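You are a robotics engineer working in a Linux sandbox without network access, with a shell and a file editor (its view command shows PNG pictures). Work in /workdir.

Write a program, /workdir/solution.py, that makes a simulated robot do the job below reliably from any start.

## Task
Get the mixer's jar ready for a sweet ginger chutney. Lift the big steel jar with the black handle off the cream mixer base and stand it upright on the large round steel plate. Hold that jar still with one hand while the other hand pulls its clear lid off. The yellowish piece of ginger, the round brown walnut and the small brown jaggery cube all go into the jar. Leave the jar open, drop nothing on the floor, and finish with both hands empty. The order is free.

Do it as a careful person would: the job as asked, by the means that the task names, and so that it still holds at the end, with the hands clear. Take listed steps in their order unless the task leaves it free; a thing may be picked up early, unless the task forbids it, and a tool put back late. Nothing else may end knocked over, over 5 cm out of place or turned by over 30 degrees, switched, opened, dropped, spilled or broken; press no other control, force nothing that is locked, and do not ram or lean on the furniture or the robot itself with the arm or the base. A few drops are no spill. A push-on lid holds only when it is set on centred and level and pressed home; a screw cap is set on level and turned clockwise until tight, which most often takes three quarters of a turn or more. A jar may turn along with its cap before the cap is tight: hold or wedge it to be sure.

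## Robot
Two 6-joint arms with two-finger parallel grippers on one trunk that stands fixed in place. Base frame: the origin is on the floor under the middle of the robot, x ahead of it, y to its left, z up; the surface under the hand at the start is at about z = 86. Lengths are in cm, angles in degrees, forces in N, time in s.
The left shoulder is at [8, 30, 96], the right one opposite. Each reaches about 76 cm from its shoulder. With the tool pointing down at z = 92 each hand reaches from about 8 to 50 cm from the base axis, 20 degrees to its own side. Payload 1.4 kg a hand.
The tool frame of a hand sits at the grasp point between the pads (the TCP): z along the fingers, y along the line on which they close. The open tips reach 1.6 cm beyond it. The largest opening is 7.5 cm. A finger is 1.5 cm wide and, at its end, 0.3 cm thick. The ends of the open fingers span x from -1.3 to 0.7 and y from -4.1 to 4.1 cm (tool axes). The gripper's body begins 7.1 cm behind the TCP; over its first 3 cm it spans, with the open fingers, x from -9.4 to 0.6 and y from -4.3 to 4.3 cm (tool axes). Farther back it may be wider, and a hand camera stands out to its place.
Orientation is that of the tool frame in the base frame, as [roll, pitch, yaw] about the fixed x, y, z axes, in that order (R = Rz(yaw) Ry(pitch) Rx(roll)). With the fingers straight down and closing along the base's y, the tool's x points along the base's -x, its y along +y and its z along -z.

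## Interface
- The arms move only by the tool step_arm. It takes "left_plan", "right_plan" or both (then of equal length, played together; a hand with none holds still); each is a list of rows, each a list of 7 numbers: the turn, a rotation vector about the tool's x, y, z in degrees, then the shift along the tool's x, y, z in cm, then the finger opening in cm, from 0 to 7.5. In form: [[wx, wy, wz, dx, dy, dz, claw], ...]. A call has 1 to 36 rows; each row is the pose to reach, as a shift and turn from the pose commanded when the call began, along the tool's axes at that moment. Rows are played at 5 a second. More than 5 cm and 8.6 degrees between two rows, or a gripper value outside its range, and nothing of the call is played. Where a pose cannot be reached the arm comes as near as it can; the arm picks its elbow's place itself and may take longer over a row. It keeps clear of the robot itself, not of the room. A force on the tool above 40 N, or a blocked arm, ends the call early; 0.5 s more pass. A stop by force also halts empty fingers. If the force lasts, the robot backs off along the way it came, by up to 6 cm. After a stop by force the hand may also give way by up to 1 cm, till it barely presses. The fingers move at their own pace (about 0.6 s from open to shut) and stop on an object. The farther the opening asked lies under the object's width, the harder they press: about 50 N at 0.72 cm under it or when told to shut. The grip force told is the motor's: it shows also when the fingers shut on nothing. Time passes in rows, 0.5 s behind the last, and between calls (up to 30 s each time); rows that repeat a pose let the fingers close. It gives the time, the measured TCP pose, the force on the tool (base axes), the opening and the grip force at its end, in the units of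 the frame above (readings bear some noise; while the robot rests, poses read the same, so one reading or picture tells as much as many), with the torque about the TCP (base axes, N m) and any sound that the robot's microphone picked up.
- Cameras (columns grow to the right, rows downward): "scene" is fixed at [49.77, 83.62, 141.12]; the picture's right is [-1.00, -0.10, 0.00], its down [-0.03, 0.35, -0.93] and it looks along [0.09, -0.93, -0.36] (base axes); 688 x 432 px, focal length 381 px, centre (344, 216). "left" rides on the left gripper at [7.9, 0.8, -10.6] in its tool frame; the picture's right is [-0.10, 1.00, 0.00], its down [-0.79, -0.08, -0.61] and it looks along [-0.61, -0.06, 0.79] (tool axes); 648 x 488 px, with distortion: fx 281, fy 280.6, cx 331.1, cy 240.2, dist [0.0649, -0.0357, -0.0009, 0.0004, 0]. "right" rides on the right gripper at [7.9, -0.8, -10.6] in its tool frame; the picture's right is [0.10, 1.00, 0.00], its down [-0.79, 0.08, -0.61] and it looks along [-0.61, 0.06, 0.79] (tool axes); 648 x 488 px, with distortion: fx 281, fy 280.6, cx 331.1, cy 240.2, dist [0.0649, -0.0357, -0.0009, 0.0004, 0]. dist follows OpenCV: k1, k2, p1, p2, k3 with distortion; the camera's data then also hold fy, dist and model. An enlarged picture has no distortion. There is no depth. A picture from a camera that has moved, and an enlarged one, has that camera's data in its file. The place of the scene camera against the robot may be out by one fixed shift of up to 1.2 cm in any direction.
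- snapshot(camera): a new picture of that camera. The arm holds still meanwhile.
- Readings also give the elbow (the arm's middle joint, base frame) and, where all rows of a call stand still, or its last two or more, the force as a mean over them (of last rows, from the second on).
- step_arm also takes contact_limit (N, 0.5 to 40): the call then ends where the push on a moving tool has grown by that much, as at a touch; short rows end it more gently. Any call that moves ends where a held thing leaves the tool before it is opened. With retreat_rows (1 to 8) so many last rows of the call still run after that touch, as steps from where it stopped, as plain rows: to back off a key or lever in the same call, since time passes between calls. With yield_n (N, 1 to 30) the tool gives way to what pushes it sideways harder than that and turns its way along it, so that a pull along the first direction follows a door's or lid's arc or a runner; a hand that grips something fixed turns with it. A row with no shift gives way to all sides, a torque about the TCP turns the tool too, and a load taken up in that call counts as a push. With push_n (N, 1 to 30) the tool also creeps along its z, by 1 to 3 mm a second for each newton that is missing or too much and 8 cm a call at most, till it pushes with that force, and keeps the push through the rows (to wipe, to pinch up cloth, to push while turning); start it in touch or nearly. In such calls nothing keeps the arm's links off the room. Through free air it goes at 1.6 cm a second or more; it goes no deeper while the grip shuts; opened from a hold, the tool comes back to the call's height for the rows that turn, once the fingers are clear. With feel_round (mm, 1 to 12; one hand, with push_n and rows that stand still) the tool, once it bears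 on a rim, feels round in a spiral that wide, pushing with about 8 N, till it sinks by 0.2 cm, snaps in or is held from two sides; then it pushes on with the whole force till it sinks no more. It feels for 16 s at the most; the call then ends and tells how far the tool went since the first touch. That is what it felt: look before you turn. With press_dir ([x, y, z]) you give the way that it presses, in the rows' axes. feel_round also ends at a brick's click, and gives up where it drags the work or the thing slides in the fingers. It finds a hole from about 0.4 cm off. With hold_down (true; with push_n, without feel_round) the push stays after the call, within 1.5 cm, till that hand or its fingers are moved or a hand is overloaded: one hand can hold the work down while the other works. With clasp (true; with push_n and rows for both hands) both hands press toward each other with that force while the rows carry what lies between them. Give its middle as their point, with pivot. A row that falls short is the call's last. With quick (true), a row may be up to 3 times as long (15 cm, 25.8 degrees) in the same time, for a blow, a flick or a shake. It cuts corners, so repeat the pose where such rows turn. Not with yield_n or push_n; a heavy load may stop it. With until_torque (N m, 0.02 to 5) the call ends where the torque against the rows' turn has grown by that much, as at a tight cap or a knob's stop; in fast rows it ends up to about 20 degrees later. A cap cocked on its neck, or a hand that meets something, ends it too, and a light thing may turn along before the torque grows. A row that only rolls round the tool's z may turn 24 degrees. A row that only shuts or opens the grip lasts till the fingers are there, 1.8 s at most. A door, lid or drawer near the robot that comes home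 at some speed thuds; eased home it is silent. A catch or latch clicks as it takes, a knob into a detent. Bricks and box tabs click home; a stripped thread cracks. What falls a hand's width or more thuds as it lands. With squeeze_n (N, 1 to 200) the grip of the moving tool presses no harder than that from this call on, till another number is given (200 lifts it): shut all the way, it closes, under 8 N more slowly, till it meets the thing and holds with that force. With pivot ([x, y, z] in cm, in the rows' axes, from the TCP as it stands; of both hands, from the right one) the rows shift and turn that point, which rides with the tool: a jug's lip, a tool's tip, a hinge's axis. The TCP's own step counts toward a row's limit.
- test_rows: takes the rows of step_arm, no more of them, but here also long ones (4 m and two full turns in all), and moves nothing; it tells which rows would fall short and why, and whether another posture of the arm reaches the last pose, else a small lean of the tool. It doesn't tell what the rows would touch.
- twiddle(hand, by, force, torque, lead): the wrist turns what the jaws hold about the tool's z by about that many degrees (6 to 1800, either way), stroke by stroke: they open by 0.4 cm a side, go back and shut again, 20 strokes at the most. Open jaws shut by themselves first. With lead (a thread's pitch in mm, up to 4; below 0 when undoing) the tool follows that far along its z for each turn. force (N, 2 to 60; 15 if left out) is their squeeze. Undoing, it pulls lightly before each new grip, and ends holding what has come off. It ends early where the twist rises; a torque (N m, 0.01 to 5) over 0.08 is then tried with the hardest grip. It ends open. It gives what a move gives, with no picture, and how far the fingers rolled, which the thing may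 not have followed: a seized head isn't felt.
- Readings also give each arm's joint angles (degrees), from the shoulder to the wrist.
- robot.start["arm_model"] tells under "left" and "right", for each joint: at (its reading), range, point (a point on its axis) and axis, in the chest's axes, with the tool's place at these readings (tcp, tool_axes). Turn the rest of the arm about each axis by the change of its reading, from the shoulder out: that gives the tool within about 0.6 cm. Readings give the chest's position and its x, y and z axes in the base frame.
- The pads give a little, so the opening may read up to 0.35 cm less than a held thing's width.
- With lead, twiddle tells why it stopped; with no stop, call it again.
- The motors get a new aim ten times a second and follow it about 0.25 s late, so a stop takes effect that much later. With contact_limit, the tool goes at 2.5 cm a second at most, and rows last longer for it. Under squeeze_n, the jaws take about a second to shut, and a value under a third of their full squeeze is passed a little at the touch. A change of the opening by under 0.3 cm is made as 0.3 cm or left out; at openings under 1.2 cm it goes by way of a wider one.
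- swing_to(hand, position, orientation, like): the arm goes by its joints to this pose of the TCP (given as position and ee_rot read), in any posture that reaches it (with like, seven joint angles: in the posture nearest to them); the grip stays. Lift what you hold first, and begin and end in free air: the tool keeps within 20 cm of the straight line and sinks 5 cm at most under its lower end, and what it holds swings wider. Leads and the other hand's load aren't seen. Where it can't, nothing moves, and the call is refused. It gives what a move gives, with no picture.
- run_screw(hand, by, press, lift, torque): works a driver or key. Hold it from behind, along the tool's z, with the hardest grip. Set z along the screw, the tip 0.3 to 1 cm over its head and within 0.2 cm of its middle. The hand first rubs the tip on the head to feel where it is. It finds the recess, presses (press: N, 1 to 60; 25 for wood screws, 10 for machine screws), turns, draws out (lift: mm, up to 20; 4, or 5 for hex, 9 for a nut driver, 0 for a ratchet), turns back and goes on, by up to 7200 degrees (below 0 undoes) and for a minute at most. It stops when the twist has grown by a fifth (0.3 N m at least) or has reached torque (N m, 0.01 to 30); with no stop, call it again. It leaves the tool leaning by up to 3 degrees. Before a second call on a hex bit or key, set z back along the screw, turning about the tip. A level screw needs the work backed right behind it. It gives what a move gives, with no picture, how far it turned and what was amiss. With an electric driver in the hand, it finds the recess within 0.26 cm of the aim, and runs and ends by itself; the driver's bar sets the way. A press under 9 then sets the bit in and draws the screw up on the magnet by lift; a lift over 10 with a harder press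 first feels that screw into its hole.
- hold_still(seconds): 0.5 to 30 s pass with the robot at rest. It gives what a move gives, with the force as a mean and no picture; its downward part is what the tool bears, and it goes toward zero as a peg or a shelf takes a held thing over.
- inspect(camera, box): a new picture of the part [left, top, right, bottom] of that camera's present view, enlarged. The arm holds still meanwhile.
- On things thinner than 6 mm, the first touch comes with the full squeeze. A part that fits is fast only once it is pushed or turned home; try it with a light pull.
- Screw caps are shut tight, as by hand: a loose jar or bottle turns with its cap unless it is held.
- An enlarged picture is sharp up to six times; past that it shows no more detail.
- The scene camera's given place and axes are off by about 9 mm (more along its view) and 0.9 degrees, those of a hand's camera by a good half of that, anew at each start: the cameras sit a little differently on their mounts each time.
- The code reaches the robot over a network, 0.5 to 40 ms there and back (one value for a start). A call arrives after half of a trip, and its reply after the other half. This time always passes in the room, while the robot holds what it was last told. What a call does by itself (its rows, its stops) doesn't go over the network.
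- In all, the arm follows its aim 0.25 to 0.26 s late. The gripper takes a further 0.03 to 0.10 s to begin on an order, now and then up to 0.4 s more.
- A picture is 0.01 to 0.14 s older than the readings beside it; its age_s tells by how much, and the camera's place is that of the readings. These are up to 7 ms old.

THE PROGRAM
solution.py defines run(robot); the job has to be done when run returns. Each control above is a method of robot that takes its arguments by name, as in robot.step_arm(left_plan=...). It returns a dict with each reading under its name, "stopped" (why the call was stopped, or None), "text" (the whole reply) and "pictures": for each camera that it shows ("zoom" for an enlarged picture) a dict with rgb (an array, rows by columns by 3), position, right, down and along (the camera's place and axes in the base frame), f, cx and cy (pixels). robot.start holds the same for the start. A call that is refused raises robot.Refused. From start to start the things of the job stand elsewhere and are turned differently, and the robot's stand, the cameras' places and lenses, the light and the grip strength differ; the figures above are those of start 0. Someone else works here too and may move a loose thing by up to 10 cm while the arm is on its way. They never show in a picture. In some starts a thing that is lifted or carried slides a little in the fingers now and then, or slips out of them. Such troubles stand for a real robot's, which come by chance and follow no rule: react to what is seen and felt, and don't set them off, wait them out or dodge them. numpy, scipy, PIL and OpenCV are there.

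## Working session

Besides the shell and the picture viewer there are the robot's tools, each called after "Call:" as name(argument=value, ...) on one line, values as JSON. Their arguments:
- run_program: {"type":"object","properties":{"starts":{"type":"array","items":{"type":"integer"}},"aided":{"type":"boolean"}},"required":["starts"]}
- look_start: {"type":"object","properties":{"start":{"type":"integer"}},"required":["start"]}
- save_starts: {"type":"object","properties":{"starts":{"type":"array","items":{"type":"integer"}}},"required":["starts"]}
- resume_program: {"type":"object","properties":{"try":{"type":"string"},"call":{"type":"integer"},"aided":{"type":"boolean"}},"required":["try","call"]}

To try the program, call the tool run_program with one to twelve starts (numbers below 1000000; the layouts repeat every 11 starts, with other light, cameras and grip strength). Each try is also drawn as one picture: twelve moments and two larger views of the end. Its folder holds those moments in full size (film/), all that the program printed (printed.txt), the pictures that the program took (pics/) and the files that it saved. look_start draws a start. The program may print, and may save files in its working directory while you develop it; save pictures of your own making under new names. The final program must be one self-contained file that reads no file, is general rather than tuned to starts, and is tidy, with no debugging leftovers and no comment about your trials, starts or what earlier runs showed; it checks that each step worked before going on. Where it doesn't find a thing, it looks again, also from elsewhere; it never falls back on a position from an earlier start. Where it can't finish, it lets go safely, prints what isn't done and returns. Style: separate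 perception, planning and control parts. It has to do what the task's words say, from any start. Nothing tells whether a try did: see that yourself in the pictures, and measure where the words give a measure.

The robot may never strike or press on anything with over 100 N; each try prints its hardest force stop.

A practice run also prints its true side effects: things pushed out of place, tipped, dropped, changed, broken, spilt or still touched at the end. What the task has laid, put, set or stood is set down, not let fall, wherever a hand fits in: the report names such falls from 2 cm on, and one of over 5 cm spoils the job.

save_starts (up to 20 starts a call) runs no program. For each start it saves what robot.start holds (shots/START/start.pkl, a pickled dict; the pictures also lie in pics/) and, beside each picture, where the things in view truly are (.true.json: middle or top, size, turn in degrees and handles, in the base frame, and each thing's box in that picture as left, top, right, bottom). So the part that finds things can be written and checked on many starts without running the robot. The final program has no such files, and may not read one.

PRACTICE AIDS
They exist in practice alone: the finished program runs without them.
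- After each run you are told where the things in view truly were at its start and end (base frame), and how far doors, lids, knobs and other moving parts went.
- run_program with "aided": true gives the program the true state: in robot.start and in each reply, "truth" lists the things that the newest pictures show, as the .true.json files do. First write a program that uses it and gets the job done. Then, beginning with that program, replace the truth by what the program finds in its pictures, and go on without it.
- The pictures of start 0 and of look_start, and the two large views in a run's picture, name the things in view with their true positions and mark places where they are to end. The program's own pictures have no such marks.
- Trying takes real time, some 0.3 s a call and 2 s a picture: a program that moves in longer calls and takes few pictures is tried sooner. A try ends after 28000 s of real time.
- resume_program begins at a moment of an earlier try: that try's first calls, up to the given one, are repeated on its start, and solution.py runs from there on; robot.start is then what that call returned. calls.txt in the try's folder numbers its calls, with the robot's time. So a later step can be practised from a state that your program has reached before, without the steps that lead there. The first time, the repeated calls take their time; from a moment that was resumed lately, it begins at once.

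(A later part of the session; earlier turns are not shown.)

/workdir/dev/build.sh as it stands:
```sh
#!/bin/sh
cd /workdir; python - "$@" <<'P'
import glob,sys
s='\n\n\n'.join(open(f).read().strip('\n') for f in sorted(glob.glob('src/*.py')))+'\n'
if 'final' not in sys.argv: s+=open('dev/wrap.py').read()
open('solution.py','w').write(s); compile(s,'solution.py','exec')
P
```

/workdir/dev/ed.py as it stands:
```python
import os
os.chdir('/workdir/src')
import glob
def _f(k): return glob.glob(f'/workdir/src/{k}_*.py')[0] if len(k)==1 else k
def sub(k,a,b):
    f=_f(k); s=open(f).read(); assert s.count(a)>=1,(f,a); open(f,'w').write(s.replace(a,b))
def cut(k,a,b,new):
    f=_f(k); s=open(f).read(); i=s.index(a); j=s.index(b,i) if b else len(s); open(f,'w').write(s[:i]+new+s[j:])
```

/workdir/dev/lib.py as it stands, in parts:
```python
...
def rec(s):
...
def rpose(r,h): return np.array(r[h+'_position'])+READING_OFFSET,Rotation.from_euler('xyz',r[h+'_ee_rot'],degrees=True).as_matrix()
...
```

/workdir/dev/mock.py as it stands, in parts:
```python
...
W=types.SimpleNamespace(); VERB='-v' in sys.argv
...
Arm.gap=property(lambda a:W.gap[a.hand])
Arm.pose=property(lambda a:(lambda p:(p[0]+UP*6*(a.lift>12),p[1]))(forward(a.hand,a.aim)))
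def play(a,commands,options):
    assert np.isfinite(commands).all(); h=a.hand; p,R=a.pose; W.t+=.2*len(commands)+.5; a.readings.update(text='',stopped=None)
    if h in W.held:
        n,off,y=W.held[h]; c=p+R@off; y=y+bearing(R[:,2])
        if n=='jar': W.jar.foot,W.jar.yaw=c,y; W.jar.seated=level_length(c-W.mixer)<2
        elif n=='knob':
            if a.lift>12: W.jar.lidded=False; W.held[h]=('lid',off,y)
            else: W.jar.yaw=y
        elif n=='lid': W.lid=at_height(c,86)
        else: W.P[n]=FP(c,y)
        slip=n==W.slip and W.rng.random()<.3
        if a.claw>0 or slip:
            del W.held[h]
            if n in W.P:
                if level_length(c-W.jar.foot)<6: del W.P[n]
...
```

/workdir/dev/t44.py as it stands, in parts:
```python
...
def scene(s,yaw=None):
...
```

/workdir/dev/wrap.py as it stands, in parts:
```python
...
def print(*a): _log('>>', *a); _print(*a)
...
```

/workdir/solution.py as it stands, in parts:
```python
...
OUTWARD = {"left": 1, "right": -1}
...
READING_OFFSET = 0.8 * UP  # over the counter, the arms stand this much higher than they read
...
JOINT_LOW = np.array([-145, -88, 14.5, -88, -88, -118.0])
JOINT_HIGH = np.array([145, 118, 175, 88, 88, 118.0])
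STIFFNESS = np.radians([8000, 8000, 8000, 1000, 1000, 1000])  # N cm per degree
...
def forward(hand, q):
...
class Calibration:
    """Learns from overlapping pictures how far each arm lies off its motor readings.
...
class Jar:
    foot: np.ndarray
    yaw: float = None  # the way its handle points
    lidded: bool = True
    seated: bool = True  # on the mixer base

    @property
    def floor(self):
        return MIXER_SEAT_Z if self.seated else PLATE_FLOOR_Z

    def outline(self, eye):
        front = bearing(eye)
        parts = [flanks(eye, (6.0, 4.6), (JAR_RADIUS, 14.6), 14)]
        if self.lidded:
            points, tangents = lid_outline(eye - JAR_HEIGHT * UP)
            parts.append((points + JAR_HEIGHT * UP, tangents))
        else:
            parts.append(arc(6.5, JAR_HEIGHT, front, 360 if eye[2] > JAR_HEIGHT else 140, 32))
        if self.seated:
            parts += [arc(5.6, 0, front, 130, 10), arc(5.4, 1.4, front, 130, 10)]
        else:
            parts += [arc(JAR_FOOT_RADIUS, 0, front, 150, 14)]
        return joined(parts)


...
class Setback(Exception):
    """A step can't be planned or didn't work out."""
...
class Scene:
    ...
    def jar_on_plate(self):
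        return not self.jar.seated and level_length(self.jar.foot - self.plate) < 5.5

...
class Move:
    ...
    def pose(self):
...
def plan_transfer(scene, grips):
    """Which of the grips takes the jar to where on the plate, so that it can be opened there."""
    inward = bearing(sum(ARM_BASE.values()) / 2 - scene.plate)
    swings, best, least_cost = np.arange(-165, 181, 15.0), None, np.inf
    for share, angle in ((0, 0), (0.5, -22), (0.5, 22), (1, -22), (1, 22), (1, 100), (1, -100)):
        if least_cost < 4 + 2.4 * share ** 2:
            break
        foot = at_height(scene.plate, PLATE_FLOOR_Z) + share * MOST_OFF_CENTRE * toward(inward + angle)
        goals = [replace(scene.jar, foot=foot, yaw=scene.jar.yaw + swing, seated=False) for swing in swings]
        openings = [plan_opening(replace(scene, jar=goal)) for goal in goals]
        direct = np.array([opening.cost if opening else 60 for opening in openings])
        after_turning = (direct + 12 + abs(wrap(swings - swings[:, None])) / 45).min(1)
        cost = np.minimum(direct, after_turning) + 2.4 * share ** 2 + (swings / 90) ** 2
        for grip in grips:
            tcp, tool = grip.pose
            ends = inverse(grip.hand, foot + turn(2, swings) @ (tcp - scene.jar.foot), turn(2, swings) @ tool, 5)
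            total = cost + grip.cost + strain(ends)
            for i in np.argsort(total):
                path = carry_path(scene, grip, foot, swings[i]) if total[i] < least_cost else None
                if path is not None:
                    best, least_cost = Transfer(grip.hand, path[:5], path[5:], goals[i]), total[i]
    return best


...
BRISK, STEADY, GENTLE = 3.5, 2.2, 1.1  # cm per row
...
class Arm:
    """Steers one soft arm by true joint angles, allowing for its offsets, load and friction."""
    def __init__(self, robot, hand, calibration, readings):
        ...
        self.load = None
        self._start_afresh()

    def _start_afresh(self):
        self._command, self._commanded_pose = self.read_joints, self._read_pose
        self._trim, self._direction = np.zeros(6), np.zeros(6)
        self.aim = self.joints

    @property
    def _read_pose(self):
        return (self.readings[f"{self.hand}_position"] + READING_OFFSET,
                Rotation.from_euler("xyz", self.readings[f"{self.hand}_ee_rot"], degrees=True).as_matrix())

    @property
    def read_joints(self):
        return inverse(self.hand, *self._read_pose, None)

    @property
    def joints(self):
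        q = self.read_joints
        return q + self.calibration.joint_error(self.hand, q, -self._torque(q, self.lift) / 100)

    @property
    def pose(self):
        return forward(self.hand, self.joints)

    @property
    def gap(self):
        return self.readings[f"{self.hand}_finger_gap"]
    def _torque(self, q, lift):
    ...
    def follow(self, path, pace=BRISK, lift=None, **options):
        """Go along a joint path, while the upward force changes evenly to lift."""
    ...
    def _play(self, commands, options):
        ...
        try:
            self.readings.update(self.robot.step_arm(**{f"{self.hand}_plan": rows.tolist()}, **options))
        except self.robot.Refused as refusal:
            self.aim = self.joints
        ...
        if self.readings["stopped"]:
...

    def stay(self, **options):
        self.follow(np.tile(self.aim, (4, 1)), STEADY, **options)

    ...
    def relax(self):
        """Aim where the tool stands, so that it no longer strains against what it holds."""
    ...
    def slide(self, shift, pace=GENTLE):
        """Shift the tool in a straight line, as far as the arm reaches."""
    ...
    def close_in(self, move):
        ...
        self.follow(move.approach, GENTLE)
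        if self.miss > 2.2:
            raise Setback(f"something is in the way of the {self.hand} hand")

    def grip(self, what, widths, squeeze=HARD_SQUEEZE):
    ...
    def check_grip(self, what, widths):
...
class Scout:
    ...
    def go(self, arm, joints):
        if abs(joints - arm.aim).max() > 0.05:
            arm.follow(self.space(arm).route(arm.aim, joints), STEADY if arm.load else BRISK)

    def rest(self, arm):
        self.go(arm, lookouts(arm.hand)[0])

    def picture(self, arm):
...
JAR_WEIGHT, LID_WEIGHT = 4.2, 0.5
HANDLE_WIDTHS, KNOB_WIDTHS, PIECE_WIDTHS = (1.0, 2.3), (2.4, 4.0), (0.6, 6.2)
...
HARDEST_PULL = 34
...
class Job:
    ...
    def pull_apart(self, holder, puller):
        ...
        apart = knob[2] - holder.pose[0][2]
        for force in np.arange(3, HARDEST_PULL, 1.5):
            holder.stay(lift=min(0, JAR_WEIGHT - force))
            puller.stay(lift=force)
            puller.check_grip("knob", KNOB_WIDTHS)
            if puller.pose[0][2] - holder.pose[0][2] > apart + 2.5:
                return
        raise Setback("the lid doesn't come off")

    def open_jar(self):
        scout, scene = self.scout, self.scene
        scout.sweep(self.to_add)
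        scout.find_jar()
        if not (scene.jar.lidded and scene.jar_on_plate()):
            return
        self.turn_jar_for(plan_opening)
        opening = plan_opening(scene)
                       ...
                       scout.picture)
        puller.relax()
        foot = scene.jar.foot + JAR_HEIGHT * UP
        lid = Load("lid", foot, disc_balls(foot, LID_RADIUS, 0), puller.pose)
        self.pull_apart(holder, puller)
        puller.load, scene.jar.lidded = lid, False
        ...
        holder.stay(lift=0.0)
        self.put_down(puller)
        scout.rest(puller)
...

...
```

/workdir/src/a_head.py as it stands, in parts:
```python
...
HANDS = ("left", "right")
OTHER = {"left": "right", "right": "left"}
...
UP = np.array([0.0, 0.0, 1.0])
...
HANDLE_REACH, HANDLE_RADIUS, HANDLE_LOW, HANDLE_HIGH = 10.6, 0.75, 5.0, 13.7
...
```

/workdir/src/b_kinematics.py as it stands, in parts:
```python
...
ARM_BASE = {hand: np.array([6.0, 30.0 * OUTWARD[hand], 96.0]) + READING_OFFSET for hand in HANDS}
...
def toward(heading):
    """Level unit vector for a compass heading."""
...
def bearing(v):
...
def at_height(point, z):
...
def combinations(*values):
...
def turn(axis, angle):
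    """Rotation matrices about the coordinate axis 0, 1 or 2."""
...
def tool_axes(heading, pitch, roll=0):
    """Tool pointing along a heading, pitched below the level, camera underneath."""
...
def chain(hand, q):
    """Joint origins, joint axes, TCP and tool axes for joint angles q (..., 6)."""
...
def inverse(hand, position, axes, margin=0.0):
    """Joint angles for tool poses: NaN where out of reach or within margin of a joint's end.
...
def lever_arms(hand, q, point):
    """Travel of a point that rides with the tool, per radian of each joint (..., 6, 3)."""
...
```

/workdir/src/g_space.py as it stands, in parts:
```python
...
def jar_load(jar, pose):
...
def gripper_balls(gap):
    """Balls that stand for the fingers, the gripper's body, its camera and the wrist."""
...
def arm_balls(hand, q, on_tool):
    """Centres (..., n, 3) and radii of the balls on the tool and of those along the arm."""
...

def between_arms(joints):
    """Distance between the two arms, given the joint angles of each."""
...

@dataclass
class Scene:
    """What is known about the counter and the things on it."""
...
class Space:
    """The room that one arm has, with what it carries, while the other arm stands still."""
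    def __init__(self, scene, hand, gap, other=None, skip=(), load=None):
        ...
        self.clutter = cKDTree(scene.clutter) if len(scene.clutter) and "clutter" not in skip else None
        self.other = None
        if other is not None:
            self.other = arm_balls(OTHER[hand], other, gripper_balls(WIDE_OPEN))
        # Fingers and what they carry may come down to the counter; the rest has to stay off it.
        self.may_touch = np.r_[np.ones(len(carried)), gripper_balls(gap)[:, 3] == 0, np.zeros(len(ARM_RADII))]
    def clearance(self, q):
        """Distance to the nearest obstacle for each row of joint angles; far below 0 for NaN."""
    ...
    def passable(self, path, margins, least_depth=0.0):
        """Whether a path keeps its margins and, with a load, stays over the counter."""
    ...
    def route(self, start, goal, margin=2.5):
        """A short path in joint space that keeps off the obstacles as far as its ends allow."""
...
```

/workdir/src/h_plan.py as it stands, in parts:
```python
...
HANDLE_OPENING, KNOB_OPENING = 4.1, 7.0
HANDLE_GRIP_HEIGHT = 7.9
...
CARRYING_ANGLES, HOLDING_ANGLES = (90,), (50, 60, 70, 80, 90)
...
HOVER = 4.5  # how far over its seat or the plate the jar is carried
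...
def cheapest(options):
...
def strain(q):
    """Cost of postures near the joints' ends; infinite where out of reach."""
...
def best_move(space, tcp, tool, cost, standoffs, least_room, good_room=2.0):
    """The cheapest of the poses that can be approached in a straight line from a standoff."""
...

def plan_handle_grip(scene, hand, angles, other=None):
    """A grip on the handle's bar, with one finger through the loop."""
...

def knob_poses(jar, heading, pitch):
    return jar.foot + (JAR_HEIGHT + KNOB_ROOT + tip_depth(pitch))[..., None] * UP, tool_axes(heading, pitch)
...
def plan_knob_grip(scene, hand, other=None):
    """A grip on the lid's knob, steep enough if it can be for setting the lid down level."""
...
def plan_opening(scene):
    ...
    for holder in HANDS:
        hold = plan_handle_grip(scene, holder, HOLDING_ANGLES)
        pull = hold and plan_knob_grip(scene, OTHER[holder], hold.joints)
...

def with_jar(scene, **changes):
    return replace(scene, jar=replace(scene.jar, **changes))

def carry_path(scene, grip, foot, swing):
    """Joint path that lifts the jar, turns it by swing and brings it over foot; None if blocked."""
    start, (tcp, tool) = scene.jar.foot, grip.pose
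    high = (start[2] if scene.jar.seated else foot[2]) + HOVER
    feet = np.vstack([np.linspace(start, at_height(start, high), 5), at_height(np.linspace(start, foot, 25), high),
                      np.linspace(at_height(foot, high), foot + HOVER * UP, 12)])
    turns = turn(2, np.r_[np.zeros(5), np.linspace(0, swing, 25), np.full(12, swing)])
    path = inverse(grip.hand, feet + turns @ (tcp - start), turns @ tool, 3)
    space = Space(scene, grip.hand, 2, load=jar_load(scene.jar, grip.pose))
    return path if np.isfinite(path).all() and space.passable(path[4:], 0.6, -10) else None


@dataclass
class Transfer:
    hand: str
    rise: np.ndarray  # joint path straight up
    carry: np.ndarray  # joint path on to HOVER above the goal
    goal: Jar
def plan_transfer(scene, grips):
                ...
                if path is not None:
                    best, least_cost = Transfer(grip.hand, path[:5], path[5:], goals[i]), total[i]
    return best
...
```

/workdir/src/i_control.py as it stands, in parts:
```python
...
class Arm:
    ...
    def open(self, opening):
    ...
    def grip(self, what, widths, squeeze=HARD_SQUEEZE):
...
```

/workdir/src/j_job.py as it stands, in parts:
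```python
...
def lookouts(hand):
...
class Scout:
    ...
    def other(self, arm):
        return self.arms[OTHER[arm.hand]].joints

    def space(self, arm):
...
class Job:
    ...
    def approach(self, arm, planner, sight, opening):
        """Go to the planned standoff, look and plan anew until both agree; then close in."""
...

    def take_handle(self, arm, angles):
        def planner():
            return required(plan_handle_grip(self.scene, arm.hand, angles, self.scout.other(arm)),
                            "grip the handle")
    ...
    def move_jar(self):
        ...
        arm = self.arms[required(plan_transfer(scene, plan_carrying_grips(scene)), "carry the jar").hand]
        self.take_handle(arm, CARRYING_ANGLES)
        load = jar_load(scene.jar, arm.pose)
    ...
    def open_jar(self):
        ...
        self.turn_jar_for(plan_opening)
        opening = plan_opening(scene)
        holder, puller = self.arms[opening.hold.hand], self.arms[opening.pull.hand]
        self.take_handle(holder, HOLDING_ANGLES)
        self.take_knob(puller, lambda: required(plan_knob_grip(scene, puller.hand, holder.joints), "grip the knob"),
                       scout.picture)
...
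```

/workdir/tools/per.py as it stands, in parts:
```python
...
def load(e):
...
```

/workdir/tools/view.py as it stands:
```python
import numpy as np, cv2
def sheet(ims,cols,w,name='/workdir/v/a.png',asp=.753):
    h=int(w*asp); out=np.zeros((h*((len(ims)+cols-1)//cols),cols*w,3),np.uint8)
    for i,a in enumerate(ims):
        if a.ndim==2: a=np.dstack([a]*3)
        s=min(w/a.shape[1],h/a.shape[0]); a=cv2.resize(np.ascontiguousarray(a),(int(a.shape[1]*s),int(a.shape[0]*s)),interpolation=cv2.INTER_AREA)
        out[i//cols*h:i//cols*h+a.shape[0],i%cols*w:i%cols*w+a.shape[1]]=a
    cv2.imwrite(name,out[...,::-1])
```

```bash
cd /workdir/dev && cat > e2.py <<'E'
from ed import *
cut('h','def carry_path','@dataclass\nclass Transfer','''def carry_path(scene, grip, foot, swing):
    """Joint path that lifts the jar, turns it by swing and stands it on foot; None if blocked."""
    start, (tcp, tool) = scene.jar.foot, grip.pose
    high = (start[2] if scene.jar.seated else foot[2]) + HOVER
    turns = turn(2, np.r_[np.zeros(5), np.linspace(0, swing, 25), np.full(13, swing)])
    space = Space(scene, grip.hand, 2, load=jar_load(scene.jar, grip.pose))
    for nearer in (3, 7, 0):
        corner = at_height(foot, high) + nearer * toward(bearing(ARM_BASE[grip.hand] - foot))
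        feet = np.vstack([np.linspace(start, at_height(start, high), 5), np.linspace(at_height(start, high), corner, 25),
                          np.linspace(corner, foot + HOVER * UP, 12), foot])
        path = inverse(grip.hand, feet + turns @ (tcp - start), turns @ tool, 2)
        if np.isfinite(path).all() and space.passable(path[4:], np.r_[np.full(38, 0.6), 0], -10):
            return path
    return None


''')
sub('h','path[5:], goals[i])','path[5:-1], goals[i])')
cut('h','def plan_handle_grip','def knob_poses','''def plan_handle_grip(scene, hand, carrying, other=None):
    """A grip on the handle's bar, with one finger through the loop, to carry or to hold the jar."""
    jar = scene.jar
    side, angle, pitch = combinations((1, -1), CARRYING_ANGLES if carrying else HOLDING_ANGLES, (14, 18, 24))
    tool = tool_axes(jar.yaw + 180 + side * angle, pitch)
    tcp = jar.foot + (HANDLE_REACH + 0.2) * toward(jar.yaw) + HANDLE_GRIP_HEIGHT * UP + 0.6 * tool[..., 2]
    cost = ((angle - 88) / 18) ** 2 + ((pitch - 19) / 5) ** 2
    if carrying:
        cost += strain(inverse(hand, tcp + HOVER * UP, tool, 5))
    return best_move(Space(scene, hand, HANDLE_OPENING, other), tcp, tool, cost, [-8 * tool[..., 2]], 0.1, 1.0)


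def plan_carrying_grips(scene):
    return list(filter(None, (plan_handle_grip(scene, hand, carrying=True) for hand in HANDS)))


''')
sub('h','plan_handle_grip(scene, holder, HOLDING_ANGLES)','plan_handle_grip(scene, holder, carrying=False)')
sub('j','def take_handle(self, arm, angles)','def take_handle(self, arm, carrying)')
sub('j','arm.hand, angles, self','arm.hand, carrying, self')
sub('j','take_handle(arm, CARRYING_ANGLES)','take_handle(arm, carrying=True)')
sub('j','take_handle(holder, HOLDING_ANGLES)','take_handle(holder, carrying=False)')
E
python e2.py; (python mock.py -v 15 17 | cut -c1-150 > /tmp/m1 &  python mock.py -v 21 11 12| cut -c1-150 > /tmp/m2; wait); cat /tmp/m1 /tmp/m2
```

```text
== 15 sim 1083 cpu 19 left [] off 1.7 
   in r [ 64.7 -22.3 108.7] hd 23 p 18 c 1.3 yaw 113 
   in l [62.6 -1.7 94.1] hd -82 p 18 c 2.5 yaw 158 
   in r [ 72.5  -5.2 104.7] hd 35 p 15 c 1.7 yaw 158 
   in r [ 57.5 -54.3  89.3] hd -25 p 36 c 5.2 yaw 158 
   in l [58.4  3.6 87.7] hd -27 p 52 c 0.0 yaw 158 
   in l [ 70.8  -4.2 102.4] hd -28 p 10 c 16.9 yaw 158 
   in l [65.6 23.6 87.7] hd -6 p 52 c 0.0 yaw 158 
   in l [ 70.8  -4.2 102.4] hd -28 p 10 c 16.9 yaw 158 
   in l [76.6 18.  88.2] hd -14 p 34 c 0.1 yaw 158 
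   in l [68.7 19.4 88.2] hd -14 p 34 c 0.1 yaw 158 
   in l [60.9 24.2 87.7] hd -66 p 46 c 5.2 yaw 158 
   in l [ 70.8  -4.2 102.4] hd -28 p 10 c 17.6 yaw 158 
Done: the jar stands open on the plate, with all in it.
== 17 sim 741 cpu 16 left ['ginger', 'walnut', 'jaggery cube'] off 3.4 
   in l [ 58.3  40.8 119.5] hd 27 p 25 c 0.0 yaw 172 
   in l [ 50.1  47.9 108.7] hd 52 p 18 c 1.3 yaw 142 
   in l [ 28.7  48.5 105.1] hd 24 p 35 c 0.0 yaw 187 
   in r [20.  42.6 94.2] hd 97 p 14 c 4.0 yaw 217 
Setback in trying to pull the lid off: the left arm has no free way. 
   in r [20.  42.6 94.2] hd 97 p 14 c 4.0 yaw 217 
Setback in trying to pull the lid off: the left arm has no free way. 
Not done: pull the lid off; put the walnut into the jar; put the jaggery cube into the jar; put the ginger into the jar.
== 21 sim 1299 cpu 23 left [] off 1.7 
   in r [ 73.1 -19.8 119. ] hd 17 p 5 c 0.9 yaw -11 
   in r [ 73.1 -19.8 119. ] hd 21 p 5 c 3.8 yaw -28 
   in r [ 73.1 -19.8 119. ] hd 19 p 5 c 1.4 yaw -53 
   in r [ 73.1 -19.8 119. ] hd 16 p 5 c 0.6 yaw -73 
   in r [ 74.  -30.6 108.8] hd 2 p 14 c 2.3 yaw -88 
   in r [70.   1.  94.1] hd 47 p 18 c 1.3 yaw -43 
   in l [ 61.8   8.  105.1] hd -52 p 35 c 0.5 yaw -43 
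   in l [62.7 51.5 89.7] hd 21 p 36 c 2.0 yaw -43 
   in l [59.7 35.5 87.8] hd -24 p 60 c 0.4 yaw -43 
   in l [63.6  7.3 98.4] hd -22 p 45 c 13.2 yaw -43 
   in l [62.7 28.7 87.8] hd -11 p 60 c 0.1 yaw -43 
   in l [62.7  7.6 99.4] hd -22 p 45 c 13.9 yaw -43 
   in l [69.8 26.4 87.7] hd -3 p 46 c 0.2 yaw -43 
   in l [63.6  7.3 98.4] hd -22 p 45 c 13.2 yaw -43 
Done: the jar stands open on the plate, with all in it.
== 11 sim 996 cpu 36 left [] off 0.0 
   in r [ 61.2 -16.5 108.7] hd 27 p 18 c 1.3 yaw 117 
   in l [58.4 12.  94.1] hd -13 p 18 c 1.2 yaw 87 
   in r [ 57.4   1.4 104.6] hd 91 p 10 c 3.9 yaw 87 
Setback in trying to pull the lid off: found no way to put the lid down. 
Trouble in clearing the right hand: found no way to put the lid down. 
Trouble in clearing the right hand: found no way to put the lid down. 
   in l [53.  32.9 87.7] hd 3 p 52 c 0.0 yaw 87 
   in l [60.  -0.1 97.4] hd -29 p 45 c 13.1 yaw 87 
   in l [67.1 16.  87.7] hd -43 p 46 c 1.3 yaw 87 
   in l [60.  -0.1 97.4] hd -29 p 45 c 13.0 yaw 87 
   in l [77.8 16.8 88.2] hd 4 p 28 c 1.5 yaw 87 
   in l [73.9 19.4 88.2] hd -5 p 34 c 0.4 yaw 87 
   in l [68.6 26.3 87.6] hd 37 p 42 c 7.2 yaw 87 
   in l [58.2  0.9 99.4] hd -29 p 45 c 13.7 yaw 87 
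Trouble in clearing the right hand: found no way to put the lid down. 
Trouble in clearing the right hand: found no way to put the lid down. 
Done: the jar stands open on the plate, with all in it.
== 12 sim 893 cpu 31 left [] off 1.7 
   in r [ 63.  -10.5 108.7] hd 28 p 18 c 1.3 yaw 118 
   in l [47.  10.2 94.1] hd -87 p 18 c 1.3 yaw 163 
   in r [ 57.3   7.5 104.4] hd 96 p 5 c 4.9 yaw 163 
Setback in trying to pull the lid off: found no way to put the lid down. 
Trouble in clearing the right hand: found no way to put the lid down. 
Trouble in clearing the right hand: found no way to put the lid down. 
   in l [56.9 37.4 87.8] hd -42 p 60 c 0.6 yaw 163 
   in l [57.3  7.5 99.4] hd -24 p 50 c 13.7 yaw 163 
   in l [58.6 29.1 87.7] hd -1 p 52 c 0.0 yaw 163 
   in l [57.3  7.5 99.4] hd -24 p 55 c 13.3 yaw 163 
   in l [65.6 23.6 87.7] hd 24 p 52 c 0.2 yaw 163 
   in l [57.3  7.5 99.4] hd -24 p 55 c 13.3 yaw 163 
Trouble in clearing the right hand: found no way to put the lid down. 
Trouble in clearing the right hand: found no way to put the lid down. 
Done: the jar stands open on the plate, with all in it.
```

```bash
cd /workdir/dev && cat > e3.py <<'E'
from ed import *
cut('g','def between_arms','@dataclass\nclass Scene','''def posed_arm(hand, q, gap):
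    return arm_balls(hand, q, gripper_balls(gap))


def between_arms(one, other):
    return (np.linalg.norm(one[0][:, None] - other[0], axis=-1) - one[1][:, None] - other[1]).min()


''')
cut('g','        self.other = None\n','        # Fingers and what','        self.other = other\n')
cut('h','@dataclass\nclass Opening','def with_jar','''@dataclass
class Opening:
    holder: str
    cost: float


def plan_opening(scene):
    """One hand on the handle and the other on the knob, for the jar as it stands."""
    options = []
    for holder in HANDS:
        hold = plan_handle_grip(scene, holder, carrying=False)
        holding = hold and posed_arm(holder, hold.joints, 2 * HANDLE_RADIUS)
        pull = hold and plan_knob_grip(scene, OTHER[holder], holding)
        if pull:
            room = between_arms(holding, posed_arm(pull.hand, pull.approach[0], KNOB_OPENING))
            options.append(Opening(holder, hold.cost + pull.cost + (max(0, 7 - room) / 1.5) ** 2))
    return cheapest(options)


''')
sub('j','''        return self.arms[OTHER[arm.hand]].joints
''','''        other = self.arms[OTHER[arm.hand]]
        return posed_arm(other.hand, other.joints, other.gap)
''')
sub('j','''        opening = plan_opening(scene)
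        holder, puller = self.arms[opening.hold.hand], self.arms[opening.pull.hand]
''','''        holder = self.arms[plan_opening(scene).holder]
        puller = self.arms[OTHER[holder.hand]]
''')
sub('j','puller.hand, holder.joints)','puller.hand, scout.other(puller))')
E
python e3.py; cat > mm.sh <<'E'
#!/bin/bash
# usage: mm.sh [-v] args... ; splits over two processes
V=""; [ "$1" = "-v" ] && { V=-v; shift; }
A=(); B=(); i=0; for x in "$@"; do if (( i++ % 2 )); then B+=($x); else A+=($x); fi; done
cd /workdir/dev; export OMP_NUM_THREADS=1 OPENBLAS_NUM_THREADS=1
python mock.py $V "${A[@]}" 2>&1 | cut -c1-150 > /tmp/m1 & python mock.py $V "${B[@]}" 2>&1 | cut -c1-150 > /tmp/m2; wait; cat /tmp/m1 /tmp/m2
E
chmod +x mm.sh; ./mm.sh -v 11 12 13 15 16 17 18 19 20 | grep -A6 "==" | grep -v " 8[78]\.[0-9]\]\|^--"
```

```text
== 11 sim 987 cpu 16 left [] off 0.0 
   in r [ 61.2 -16.5 108.7] hd 27 p 18 c 1.3 yaw 117 
   in l [58.4 12.  94.1] hd -13 p 18 c 1.2 yaw 87 
   in r [ 57.4   1.4 105.2] hd 31 p 40 c 0.0 yaw 87 
   in r [ 55.6 -49.   89.8] hd -21 p 40 c 2.0 yaw 87 
   in l [60.  -0.1 97.4] hd -29 p 45 c 13.1 yaw 87 
== 13 sim 886 cpu 15 left [] off 0.0 
   in r [ 62.7  -3.7 108.7] hd 35 p 18 c 1.3 yaw 125 
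   in l [46.1 15.  94.1] hd -80 p 18 c 1.3 yaw 170 
   in r [ 56.6  13.7 104.9] hd 56 p 25 c 0.6 yaw 170 
   in r [ 61.  -35.8  89.5] hd -6 p 36 c 2.5 yaw 170 
   in l [58.6 14.1 96.4] hd 12 p 55 c 11.9 yaw 170 
== 16 sim 952 cpu 13 left [] off 0.0 
   in r [ 68.1 -23.1 108.7] hd 31 p 18 c 1.3 yaw 121 
   in l [63.1  5.4 94.1] hd -9 p 18 c 1.2 yaw 91 
   in r [ 62.8  -5.3 105.1] hd 23 p 35 c 0.0 yaw 91 
   in r [ 65.  -56.3  89.7] hd -24 p 36 c 2.0 yaw 91 
   in l [ 63.6  -5.8 101.4] hd -32 p 25 c 15.0 yaw 91 
== 18 sim 906 cpu 12 left [] off 0.0 
   in r [ 64.  -14.1 108.7] hd 32 p 18 c 1.3 yaw 122 
   in l [48.4  5.6 94.1] hd -93 p 18 c 1.2 yaw 167 
   in r [ 58.9   3.7 105. ] hd 63 p 30 c 0.6 yaw 167 
   in r [ 60.6 -46.9  89.6] hd -17 p 36 c 2.2 yaw 167 
   in l [58.9  3.7 99.4] hd -26 p 50 c 13.7 yaw 167 
== 20 sim 855 cpu 14 left [] off 0.0 
   in r [ 62.7 -10.1 108.7] hd 30 p 18 c 1.3 yaw 120 
   in l [56.2 18.5 94.1] hd 5 p 18 c 1.2 yaw 105 
   in r [ 58.3   8.1 105. ] hd 36 p 30 c 0.2 yaw 105 
   in r [ 58.7 -42.5  89.6] hd -13 p 36 c 2.2 yaw 105 
   in l [60.2  7.3 97.4] hd -23 p 50 c 12.3 yaw 105 
== 12 sim 856 cpu 14 left [] off 0.0 
   in r [ 63.  -10.5 108.7] hd 28 p 18 c 1.3 yaw 118 
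   in l [57.1 17.6 94.1] hd 3 p 18 c 1.2 yaw 103 
   in r [ 58.9   7.1 105. ] hd 35 p 30 c 0.2 yaw 103 
   in r [ 58.  -42.1  89.6] hd -13 p 36 c 2.2 yaw 103 
   in l [59.8  6.7 98.4] hd -23 p 50 c 13.5 yaw 103 
== 15 sim 1086 cpu 17 left [] off 1.7 
   in r [ 64.7 -22.3 108.7] hd 23 p 18 c 1.3 yaw 113 
   in l [62.6 -1.7 94.1] hd -82 p 18 c 2.5 yaw 158 
   in r [ 72.5  -5.2 104.7] hd 35 p 15 c 1.7 yaw 158 
   in r [ 57.5 -54.3  89.3] hd -25 p 36 c 5.2 yaw 158 
   in l [ 70.8  -4.2 102.4] hd -28 p 10 c 16.9 yaw 158 
== 17 sim 741 cpu 16 left ['ginger', 'walnut', 'jaggery cube'] off 3.4 
   in l [ 58.3  40.8 119.5] hd 27 p 25 c 0.0 yaw 172 
   in l [ 50.1  47.9 108.7] hd 52 p 18 c 1.3 yaw 142 
   in l [ 28.7  48.5 105.1] hd 24 p 35 c 0.0 yaw 187 
   in r [20.  42.6 94.2] hd 97 p 14 c 4.0 yaw 217 
Setback in trying to pull the lid off: the left arm has no free way. 
   in r [20.  42.6 94.2] hd 97 p 14 c 4.0 yaw 217 
== 19 sim 858 cpu 13 left [] off 0.0 
   in r [ 63.  -22.4 108.7] hd 23 p 18 c 1.3 yaw 113 
   in l [65.1  6.9 94.1] hd -2 p 18 c 1.2 yaw 98 
   in r [ 66.   -3.7 105. ] hd 24 p 30 c 0.2 yaw 98 
   in r [ 55.2 -53.7  89.6] hd -26 p 36 c 2.2 yaw 98 
   in l [ 67.7  -4.7 101.4] hd -29 p 20 c 15.5 yaw 98 
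```

```bash
cd /workdir/dev && cat > t45.py <<'E'
__name__='x'; exec(open('/workdir/dev/t44.py').read())
sc=scene(17); print(sc.plate,sc.counter)
for off in ((0,0),(-2.7,-2),(0,-3.4),(2.7,-2)):
  for yaw in range(-180,180,15):
    s=with_jar(sc,foot=at_height(sc.plate+[*off,0],86.4),yaw=yaw,seated=False); o=plan_opening(s)
    if o:
        h=plan_handle_grip(s,o.holder,False); ho=posed_arm(o.holder,h.joints,1.5); p=plan_knob_grip(s,OTHER[o.holder],ho); sp=Space(s,p.hand,7.5,ho)
        try: n=len(sp.route(lookouts(p.hand)[0],p.approach[0]))
        except Setback: n=None
        print(off,yaw,o.holder,f'{o.cost:.1f}',h.joints,p.joints,sp.clearance([lookouts(p.hand)[0],p.approach[0],p.joints]),n)
E
python t45.py
```

```text
[31.3 50.7 86. ] Counter(inward=array([0.6, 0.8, 0. ]), edge=np.float64(47.406794117606246))
(-2.7, -2) -135 right 7.4 [74.2 73.9 25.9  9.3 19.7 -6.7] [ 53.1 -23.3 118.4  44.  -31.8  31.3] [2.7 2.1 0.2] 69
(-2.7, -2) -90 right 11.2 [ 78.9  75.   26.3   6.4 -37.5  11. ] [ 47.  -28.  122.4  37.8 -17.   14.8] [0.1 1.2 0.2] None
(-2.7, -2) -75 right 9.0 [ 73.   74.1  25.7   9.1 -17.1   5.7] [ 39.7 -29.7 123.7  36.    0.   -0. ] [2.3 1.3 0.2] 56
(0, -3.4) -150 right 7.7 [74.5 73.  31.3  0.2 15.  -3.8] [ 47.1 -20.5 116.8  42.5 -31.3  30.6] [2.6 1.6 0.2] 64
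(0, -3.4) -135 right 7.5 [ 69.   74.2  28.2   4.8  34.8 -10. ] [ 41.4 -25.1 120.9  36.4 -16.6  14.5] [0.3 1.6 0.2] 60
(0, -3.4) -120 right 8.9 [ 65.4  76.3  23.4   9.7  42.9 -13.4] [ 34.4 -26.7 122.2  34.5  -0.   -0. ] [-0.2  2.2  0.2] 52
(0, -3.4) -90 right 9.0 [ 75.7  74.9  23.2  13.7 -33.7  12.5] [ 41.4 -25.1 120.9  36.4 -16.6  14.5] [3.4 1.5 0.2] 61
(0, -3.4) -75 right 7.7 [ 72.5  71.8  33.4   0.5 -26.6   7.2] [ 34.4 -26.7 122.2  34.5  -0.   -0. ] [2.5 1.4 0.2] 52
(0, -3.4) -60 right 8.1 [64.7 78.3 20.8  5.   5.2 -1.3] [ 34.4 -26.7 122.2  34.5  -0.   -0. ] [-0.2  3.1  0.2] 52
```

```bash
cd /workdir/dev && cat > e4.py <<'E'
from ed import *
sub('h','(1, 22), (1, 100), (1, -100)):','(1, 22), (1, 100), (1, -100),\n                         (1.3, -12), (1.3, 12)):')
sub('g','self.plate) < 5.5','self.plate) < 6')
sub('j','''        self.go(arm, lookouts(arm.hand)[0])
''','''        """Draw an arm in, and turn it outward if the counter lies that way."""
        joints, outward = lookouts(arm.hand)[0], OUTWARD[arm.hand]
        joints[0] = outward * max(0, outward * bearing(self.scene.counter.inward))
        self.go(arm, joints)
        arm.regain_bearings()
''')
sub('j','''STEADY if arm.load else BRISK)
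''','''STEADY if arm.load else BRISK)
            arm.check_arrival(3.5)
''')
cut('i','        self._start_afresh()\n\n','    @property\n    def _read_pose','''        self._start_afresh()
        self._adrift = False

    def _start_afresh(self):
        """Tell from the readings alone what the robot has been commanded."""
        self._command = self.read_joints + self._torque(self.read_joints, self.lift) / STIFFNESS
        self._commanded_pose = forward(self.hand, self._command) if self.lift else self._read_pose
        self._trim, self._adrift = np.zeros(6), True
        self.relax()

    def regain_bearings(self):
        """After a move that ended early, command a whole pose, as rows only count from the last."""
        if self._adrift:
            tcp, tool = forward(self.hand, self._command)
            self._call(self.robot.swing_to, hand=self.hand, position=(tcp - READING_OFFSET).tolist(),
                       orientation=Rotation.from_matrix(tool).as_euler("xyz", degrees=True).tolist(),
                       like=self.readings[f"{self.hand}_joint angles"])
            self._commanded_pose, self._adrift = (tcp, tool), False

    def _call(self, control, **arguments):
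        try:
            self.readings.update(control(**arguments))
        except self.robot.Refused as refusal:
            self.relax()
            raise Setback(f"a move of the {self.hand} arm was refused: {refusal}") from refusal

''')
cut('i','        try:\n            self.readings.update(self.robot.step_arm','    def stay','''        self._call(self.robot.step_arm, **{f"{self.hand}_plan": rows.tolist()}, **options)
        self._command, self._commanded_pose = commands[-1], (tcp[-1], tool[-1])
        if self.readings["stopped"]:
            self.lift = 0.0
            self._start_afresh()
            raise Setback(f"the {self.hand} arm was stopped: {self.readings['stopped']}")
        if "out of reach" in self.readings["text"]:
            self._start_afresh()
            raise Setback(f"the {self.hand} arm fell short")

''')
sub('i','''        if self.miss > 2.2:
            raise Setback(f"something is in the way of the {self.hand} hand")
''','''        self.check_arrival(2.2)

    def check_arrival(self, tolerance):
        if self.miss > tolerance:
            self.relax()
            raise Setback(f"something is in the way of the {self.hand} hand")
''')
cut('j','        for force in np.arange(3, HARDEST_PULL','    def open_jar','''        try:
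            for force in np.arange(3, HARDEST_PULL, 1.5):
                holder.stay(lift=min(0, JAR_WEIGHT - force))
                puller.stay(lift=force)
                puller.check_grip("knob", KNOB_WIDTHS)
                if puller.pose[0][2] - holder.pose[0][2] > apart + 6:
                    return
            raise Setback("the lid doesn't come off")
        finally:
            puller.lift = 0.0
            puller.relax()
            puller.stay(lift=LID_WEIGHT)
            holder.stay(lift=0.0)

''')
sub('j','''        puller.relax()
        puller.stay(lift=LID_WEIGHT)
        holder.stay(lift=0.0)
        self.put_down''','''        self.put_down''')
sub('/workdir/dev/mock.py','UP*6*(a.lift>12)','UP*9*(a.lift>12)')
sub('/workdir/dev/mock.py',"W.jar.lidded=False; W.held[h]=('lid',off,y)","W.jar.lidded=False; W.held[h]=('lid',off,y); a.aim=inverse(h,p,R,None).clip(JOINT_LOW,JOINT_HIGH)")
E
python e4.py; ./mm.sh -v 17 11 | head -20; cd ..; dev/build.sh final; cat >> solution.py <<'E'

def run(robot):
    np.set_printoptions(precision=1,suppress=True)
    readings=dict(robot.start); cal=Calibration(); A={h:Arm(robot,h,cal,readings) for h in HANDS}
    for a in A.values(): a.follow(np.linspace(a.aim,lookouts(a.hand)[0],20))
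    L,R=A['left'],A['right']
    def st(t): print(t,readings['left_position'],readings['left_ft_force'],readings['right_position'],[l for l in readings['text'].split('\n') if not l.startswith(('left','right_','right j','chest','time'))])
    for a,p in ((L,(58,36,89.)),(R,(60,-6,90.))):
        for dz in (10,0): a.follow(np.linspace(a.aim,inverse(a.hand,np.array(p)+dz*UP,tool_axes(10,55)),20))
    L.slide(-2*UP); L.stay(lift=-8.); st('press')
    readings.update(robot.step_arm(right_plan=[[0,0,0,0,0,k,7.5] for k in range(1,12)],contact_limit=3)); st('stop')
    L.stay(lift=0.); st('unpress')
E
```

```text
== 17 sim 1280 cpu 19 left [] off 3.4 
   in l [ 58.3  40.8 119.5] hd 27 p 25 c 0.0 yaw 172 
   in l [ 50.1  47.9 108.7] hd 52 p 18 c 1.3 yaw 142 
   in l [ 28.7  48.5 105.1] hd 24 p 35 c 0.0 yaw 187 
   in r [20.  42.6 94.2] hd 97 p 14 c 4.0 yaw 217 
   in l [ 28.7  48.5 105.2] hd 9 p 40 c 0.4 yaw 217 
   in l [-8.  86.1 89.8] hd 104 p 40 c 2.1 yaw 217 
   in l [13.5 53.1 87.7] hd 52 p 52 c 0.2 yaw 217 
   in l [28.7 48.5 97.4] hd 39 p 70 c 11.4 yaw 217 
   in l [22.8 65.5 87.8] hd 75 p 60 c 0.4 yaw 217 
   in l [28.7 48.5 97.4] hd 39 p 70 c 11.4 yaw 217 
   in l [ 8.2 78.4 87.8] hd 157 p 60 c 2.3 yaw 217 
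   in l [28.7 48.5 97.4] hd 39 p 70 c 11.4 yaw 217 
Done: the jar stands open on the plate, with all in it.
== 11 sim 988 cpu 16 left [] off 0.0 
   in r [ 61.2 -16.5 108.7] hd 27 p 18 c 1.3 yaw 117 
   in l [58.4 12.  94.1] hd -13 p 18 c 1.2 yaw 87 
   in r [ 57.4   1.4 105.2] hd 31 p 40 c 0.0 yaw 87 
   in r [ 55.6 -49.   89.8] hd -21 p 40 c 2.0 yaw 87 
   in l [53.  32.9 87.7] hd 3 p 52 c 0.0 yaw 87 
```

Call:
run_program(starts=[38], aided=true)

```text
start 38: the program crashed; ended at 11 s after 4 calls; force stops 0; side effects: none; picture: runs/021_start38/film.png
truly, at the start (base frame, cm): big mixer jar middle [72.2, -26.9, 108.5], turned 124.0 degrees; steel plate middle [62.6, -2.7, 86.8], turned -176.0 degrees; ginger middle [72.7, 16.8, 87.1], turned -17.0 degrees; walnut middle [66.8, 26.2, 87.5], turned -106.0 degrees; jaggery cube middle [59.0, 14.8, 87.1], turned -49.0 degrees; mixer grinder middle [73.8, -28.8, 94.2], turned 124.0 degrees; spice top drawer middle [70.2, -42.7, 66.4], slid to 0.0 (shut 0.0, open 40.0); steel tumbler middle [80.4, 27.7, 90.3], turned -176.0 degrees; plate top drawer middle [65.3, 13.1, 63.1], slid to 0.0 (shut 0.0, open 40.0); mixer grinder cord middle [82.3, -28.5, 86.9]; mixer speed knob middle [83.2, -22.4, 91.9], turned to -60.0 degrees (shut -60.0, open 60.0); big mixer jar lid middle [73.6, -28.9, 118.0], turned 124.0 degrees
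truly, at the end (base frame, cm): big mixer jar middle [72.2, -26.9, 108.5], turned 124.0 degrees; steel plate middle [62.6, -2.7, 86.8], turned -176.0 degrees; ginger middle [72.7, 16.8, 87.1], turned -17.0 degrees; walnut middle [66.8, 26.2, 87.5], turned -106.0 degrees; jaggery cube middle [59.0, 14.8, 87.1], turned -49.0 degrees; lime middle [75.9, 39.9, 87.8], turned -53.0 degrees; lime middle [75.0, 45.4, 88.0], turned -41.0 degrees; steel tumbler middle [80.4, 27.7, 90.3], turned -176.0 degrees; lime half middle [83.2, 43.5, 87.2], turned -86.0 degrees; garlic clove middle [75.6, 61.6, 86.6], turned -153.0 degrees; lime half middle [89.2, 43.9, 87.2], turned -86.0 degrees; stone mortar middle [87.4, 54.3, 89.8], turned -86.0 degrees; stone pestle middle [77.6, 65.1, 93.3], turned -86.0 degrees; plate top drawer middle [65.3, 13.1, 63.1], slid to 0.0 (shut 0.0, open 40.0); cutlery top drawer middle [62.2, 65.5, 66.4], slid to 0.0 (shut 0.0, open 40.0); big mixer jar lid middle [73.6, -28.9, 118.0], turned 124.0 degrees
truly, parts that move: spice top drawer slides from 0 (shut) to 400 (open) mm: 0 at the start, 0 to 0 on the way, 0 at the end; plate top drawer slides from 0 (shut) to 400 (open) mm: 0 at the start, 0 to 0 on the way, 0 at the end; mixer speed knob turns from -60 (shut) to 60 (open) degrees: -60 at the start, -60 to -60 on the way, -60 at the end; puri press lid turns from 0 (shut) to 105 (open) degrees: 105 at the start, 105 to 105 on the way, 105 at the end; lime press plunger slides from 0 (shut) to 78 (open) mm: -0 at the start, -0 to -0 on the way, -0 at the end; cutlery top drawer slides from 0 (shut) to 400 (open) mm: 0 at the start, 0 to 0 on the way, 0 at the end
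  r = _umath_linalg.det(a, signature=signature)
Traceback (most recent call last):
  File "solution.py", line 2150, in run
    for dz in (10,0): a.follow(np.linspace(a.aim,inverse(a.hand,np.array(p)+dz*UP,tool_axes(10,55)),20))
                      ~~~~~~~~^^^^^^^^^^^^^^^^^^^^^^^^^^^^^^^^^^^^^^^^^^^^^^^^^^^^^^^^^^^^^^^^^^^^^^^^^^
  File "solution.py", line 1551, in follow
    commands = eased(self.hand, commands, pace)
  File "solution.py", line 1469, in eased
    turns = np.degrees(Rotation.from_matrix(np.swapaxes(tool[:-1], 1, 2) @ tool[1:]).magnitude())
                       ~~~~~~~~~~~~~~~~~~~~^^^^^^^^^^^^^^^^^^^^^^^^^^^^^^^^^^^^^^^^^
  File "scipy/spatial/transform/_rotation.pyx", line 1159, in scipy.spatial.transform._rotation.Rotation.from_matrix
numpy.linalg.LinAlgError: SVD did not converge
```

```bash
cd /workdir && sed -i 's/(R,(60,-6,90.))/(R,(59,-8,90.))/; s/tool_axes(10,55))/tool_axes(12,46),None)/' solution.py
```

```text
(no output)
```

Call:
run_program(starts=[38], aided=true)

```text
start 38: the program ran to its end; ended at 24 s after 10 calls; force stops 0; side effects: none; picture: runs/022_start38/film.png
truly, at the start (base frame, cm): big mixer jar middle [72.2, -26.9, 108.5], turned 124.0 degrees; steel plate middle [62.6, -2.7, 86.8], turned -176.0 degrees; ginger middle [72.7, 16.8, 87.1], turned -17.0 degrees; walnut middle [66.8, 26.2, 87.5], turned -106.0 degrees; jaggery cube middle [59.0, 14.8, 87.1], turned -49.0 degrees; mixer grinder middle [73.8, -28.8, 94.2], turned 124.0 degrees; spice top drawer middle [70.2, -42.7, 66.4], slid to 0.0 (shut 0.0, open 40.0); steel tumbler middle [80.4, 27.7, 90.3], turned -176.0 degrees; plate top drawer middle [65.3, 13.1, 63.1], slid to 0.0 (shut 0.0, open 40.0); mixer grinder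 cord middle [82.3, -28.5, 86.9]; mixer speed knob middle [83.2, -22.4, 91.9], turned to -60.0 degrees (shut -60.0, open 60.0); big mixer jar lid middle [73.6, -28.9, 118.0], turned 124.0 degrees
truly, at the end (base frame, cm): big mixer jar middle [72.2, -26.9, 108.5], turned 124.0 degrees; steel plate middle [62.6, -2.7, 86.8], turned -176.0 degrees; ginger middle [72.7, 16.8, 87.1], turned -17.0 degrees; walnut middle [66.8, 26.2, 87.5], turned -106.0 degrees; jaggery cube middle [59.0, 14.8, 87.1], turned -49.0 degrees; lime middle [75.9, 39.9, 87.8], turned -53.0 degrees; lime middle [75.0, 45.4, 88.0], turned -41.0 degrees; steel tumbler middle [80.4, 27.7, 90.3], turned -176.0 degrees; lime half middle [83.2, 43.5, 87.2], turned -86.0 degrees; mixer grinder middle [73.8, -28.8, 94.2], turned 124.0 degrees; mixer speed knob middle [83.2, -22.4, 91.9], turned to -60.0 degrees (shut -60.0, open 60.0); garlic clove middle [75.6, 61.6, 86.6], turned -153.0 degrees; mixer grinder cord middle [82.3, -28.5, 86.9]; lime half middle [89.2, 43.9, 87.2], turned -86.0 degrees; stone mortar middle [87.4, 54.3, 89.8], turned -86.0 degrees; stone pestle middle [77.6, 65.1, 93.3], turned -86.0 degrees
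truly, parts that move: spice top drawer slides from 0 (shut) to 400 (open) mm: 0 at the start, 0 to 0 on the way, 0 at the end; plate top drawer slides from 0 (shut) to 400 (open) mm: 0 at the start, 0 to 0 on the way, 0 at the end; mixer speed knob turns from -60 (shut) to 60 (open) degrees: -60 at the start, -60 to -60 on the way, -60 at the end; puri press lid turns from 0 (shut) to 105 (open) degrees: 105 at the start, 105 to 105 on the way, 105 at the end; lime press plunger slides from 0 (shut) to 78 (open) mm: -0 at the start, -0 to -0 on the way, -0 at the end; cutlery top drawer slides from 0 (shut) to 400 (open) mm: 0 at the start, 0 to 0 on the way, 0 at the end
press [57.59, 36.18, 85.78] [-0.1, -1.2, 7.9] [59.33, -7.76, 90.18] []
stop [57.97, 36.17, 86.0] [0.8, 0.1, -0.2] [59.3, -7.88, 89.53] ["stopped in row 1 (right hand): the force on the tool changed by as much as was asked; the commanded pose now lies on the row's line, as far along as the tool got"]
unpress [60.6, 36.46, 90.37] [-0.8, -0.5, -2.3] [59.3, -7.88, 89.53] []
```

```bash
cd /workdir/dev && cat > t46.py <<'E'
exec(open('/workdir/dev/lib.py').read())
np.set_printoptions(precision=2)
for s in (38,41):
  L=pickle.load(open(f'../runs/019_start{s}/rec.pkl','rb'))
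  for h in HANDS:
    p,R=rpose(L[0][2],h); E=[];E0=[];X=[];Y=[]
    for n,k,r in L[1:]:
        if n=='step_arm' and h+'_plan' in k:
            row=np.array(k[h+'_plan'][-1]); p,R=p+R@row[3:6],R@Rotation.from_rotvec(row[:3],degrees=True).as_matrix()
            q=inverse(h,*rpose(r,h),None); o,ax,tcp,_=chain(h,q); tq=-(lever_arms(h,q,tcp)@r[h+'_ft_force']+100*ax@r[h+'_moment'])
            X.append(tq/STIFFNESS); Y.append(inverse(h,p,R,None)-q); E.append(forward(h,q+tq/STIFFNESS)[0]-p); E0.append(tcp-p)
    X,Y,E,E0=map(np.array,(X,Y,E,E0)); print(s,h,'slope',[round(np.polyfit(X[:,j],Y[:,j],1)[0],2).item() for j in range(6)],'res',(Y-X).std(0),'\n  err sd',E.std(0),'first/last mean',E[:15].mean(0),E[-15:].mean(0),'naive',E0.std(0),abs(E0).max(0),abs(E).max(0))
E
python t46.py
```

```text
38 left slope [0.38, 0.44, 0.4, 0.04, -0.02, 0.77] res [0.24 0.87 0.96 6.25 0.98 0.37] 
  err sd [2.18 0.92 2.52] first/last mean [ 0.21 -0.02  0.7 ] [0.06 0.15 0.94] naive [0.57 0.33 1.39] [4.14 2.1  9.25] [6.32 2.71 7.81]
38 right slope [0.26, 0.91, 0.23, 0.18, 0.09, 0.55] res [0.35 0.81 1.06 5.55 1.28 0.59] 
  err sd [1.52 0.96 2.56] first/last mean [-0.09  0.06  0.23] [-0.22  0.43  0.41] naive [0.33 0.24 2.13] [ 1.36  0.79 10.23] [4.1  3.07 6.88]
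41 left slope [0.3, 0.42, 0.19, 0.05, -0.03, 0.34] res [0.26 0.69 0.91 5.47 1.06 0.49] 
  err sd [1.69 0.94 2.44] first/last mean [ 0.35 -0.07  0.7 ] [0.11 0.1  0.29] naive [0.26 0.21 0.8 ] [1.73 1.03 4.51] [4.37 2.82 6.92]
41 right slope [0.36, 0.54, 0.41, 0.05, 0.09, 0.57] res [0.21 0.86 0.79 6.18 0.92 0.49] 
  err sd [1.54 0.77 3.07] first/last mean [ 0.01 -0.11  0.48] [-0.55  0.21  0.25] naive [0.32 0.21 1.89] [1.28 0.7  8.95] [ 4.71  2.48 11.55]
```

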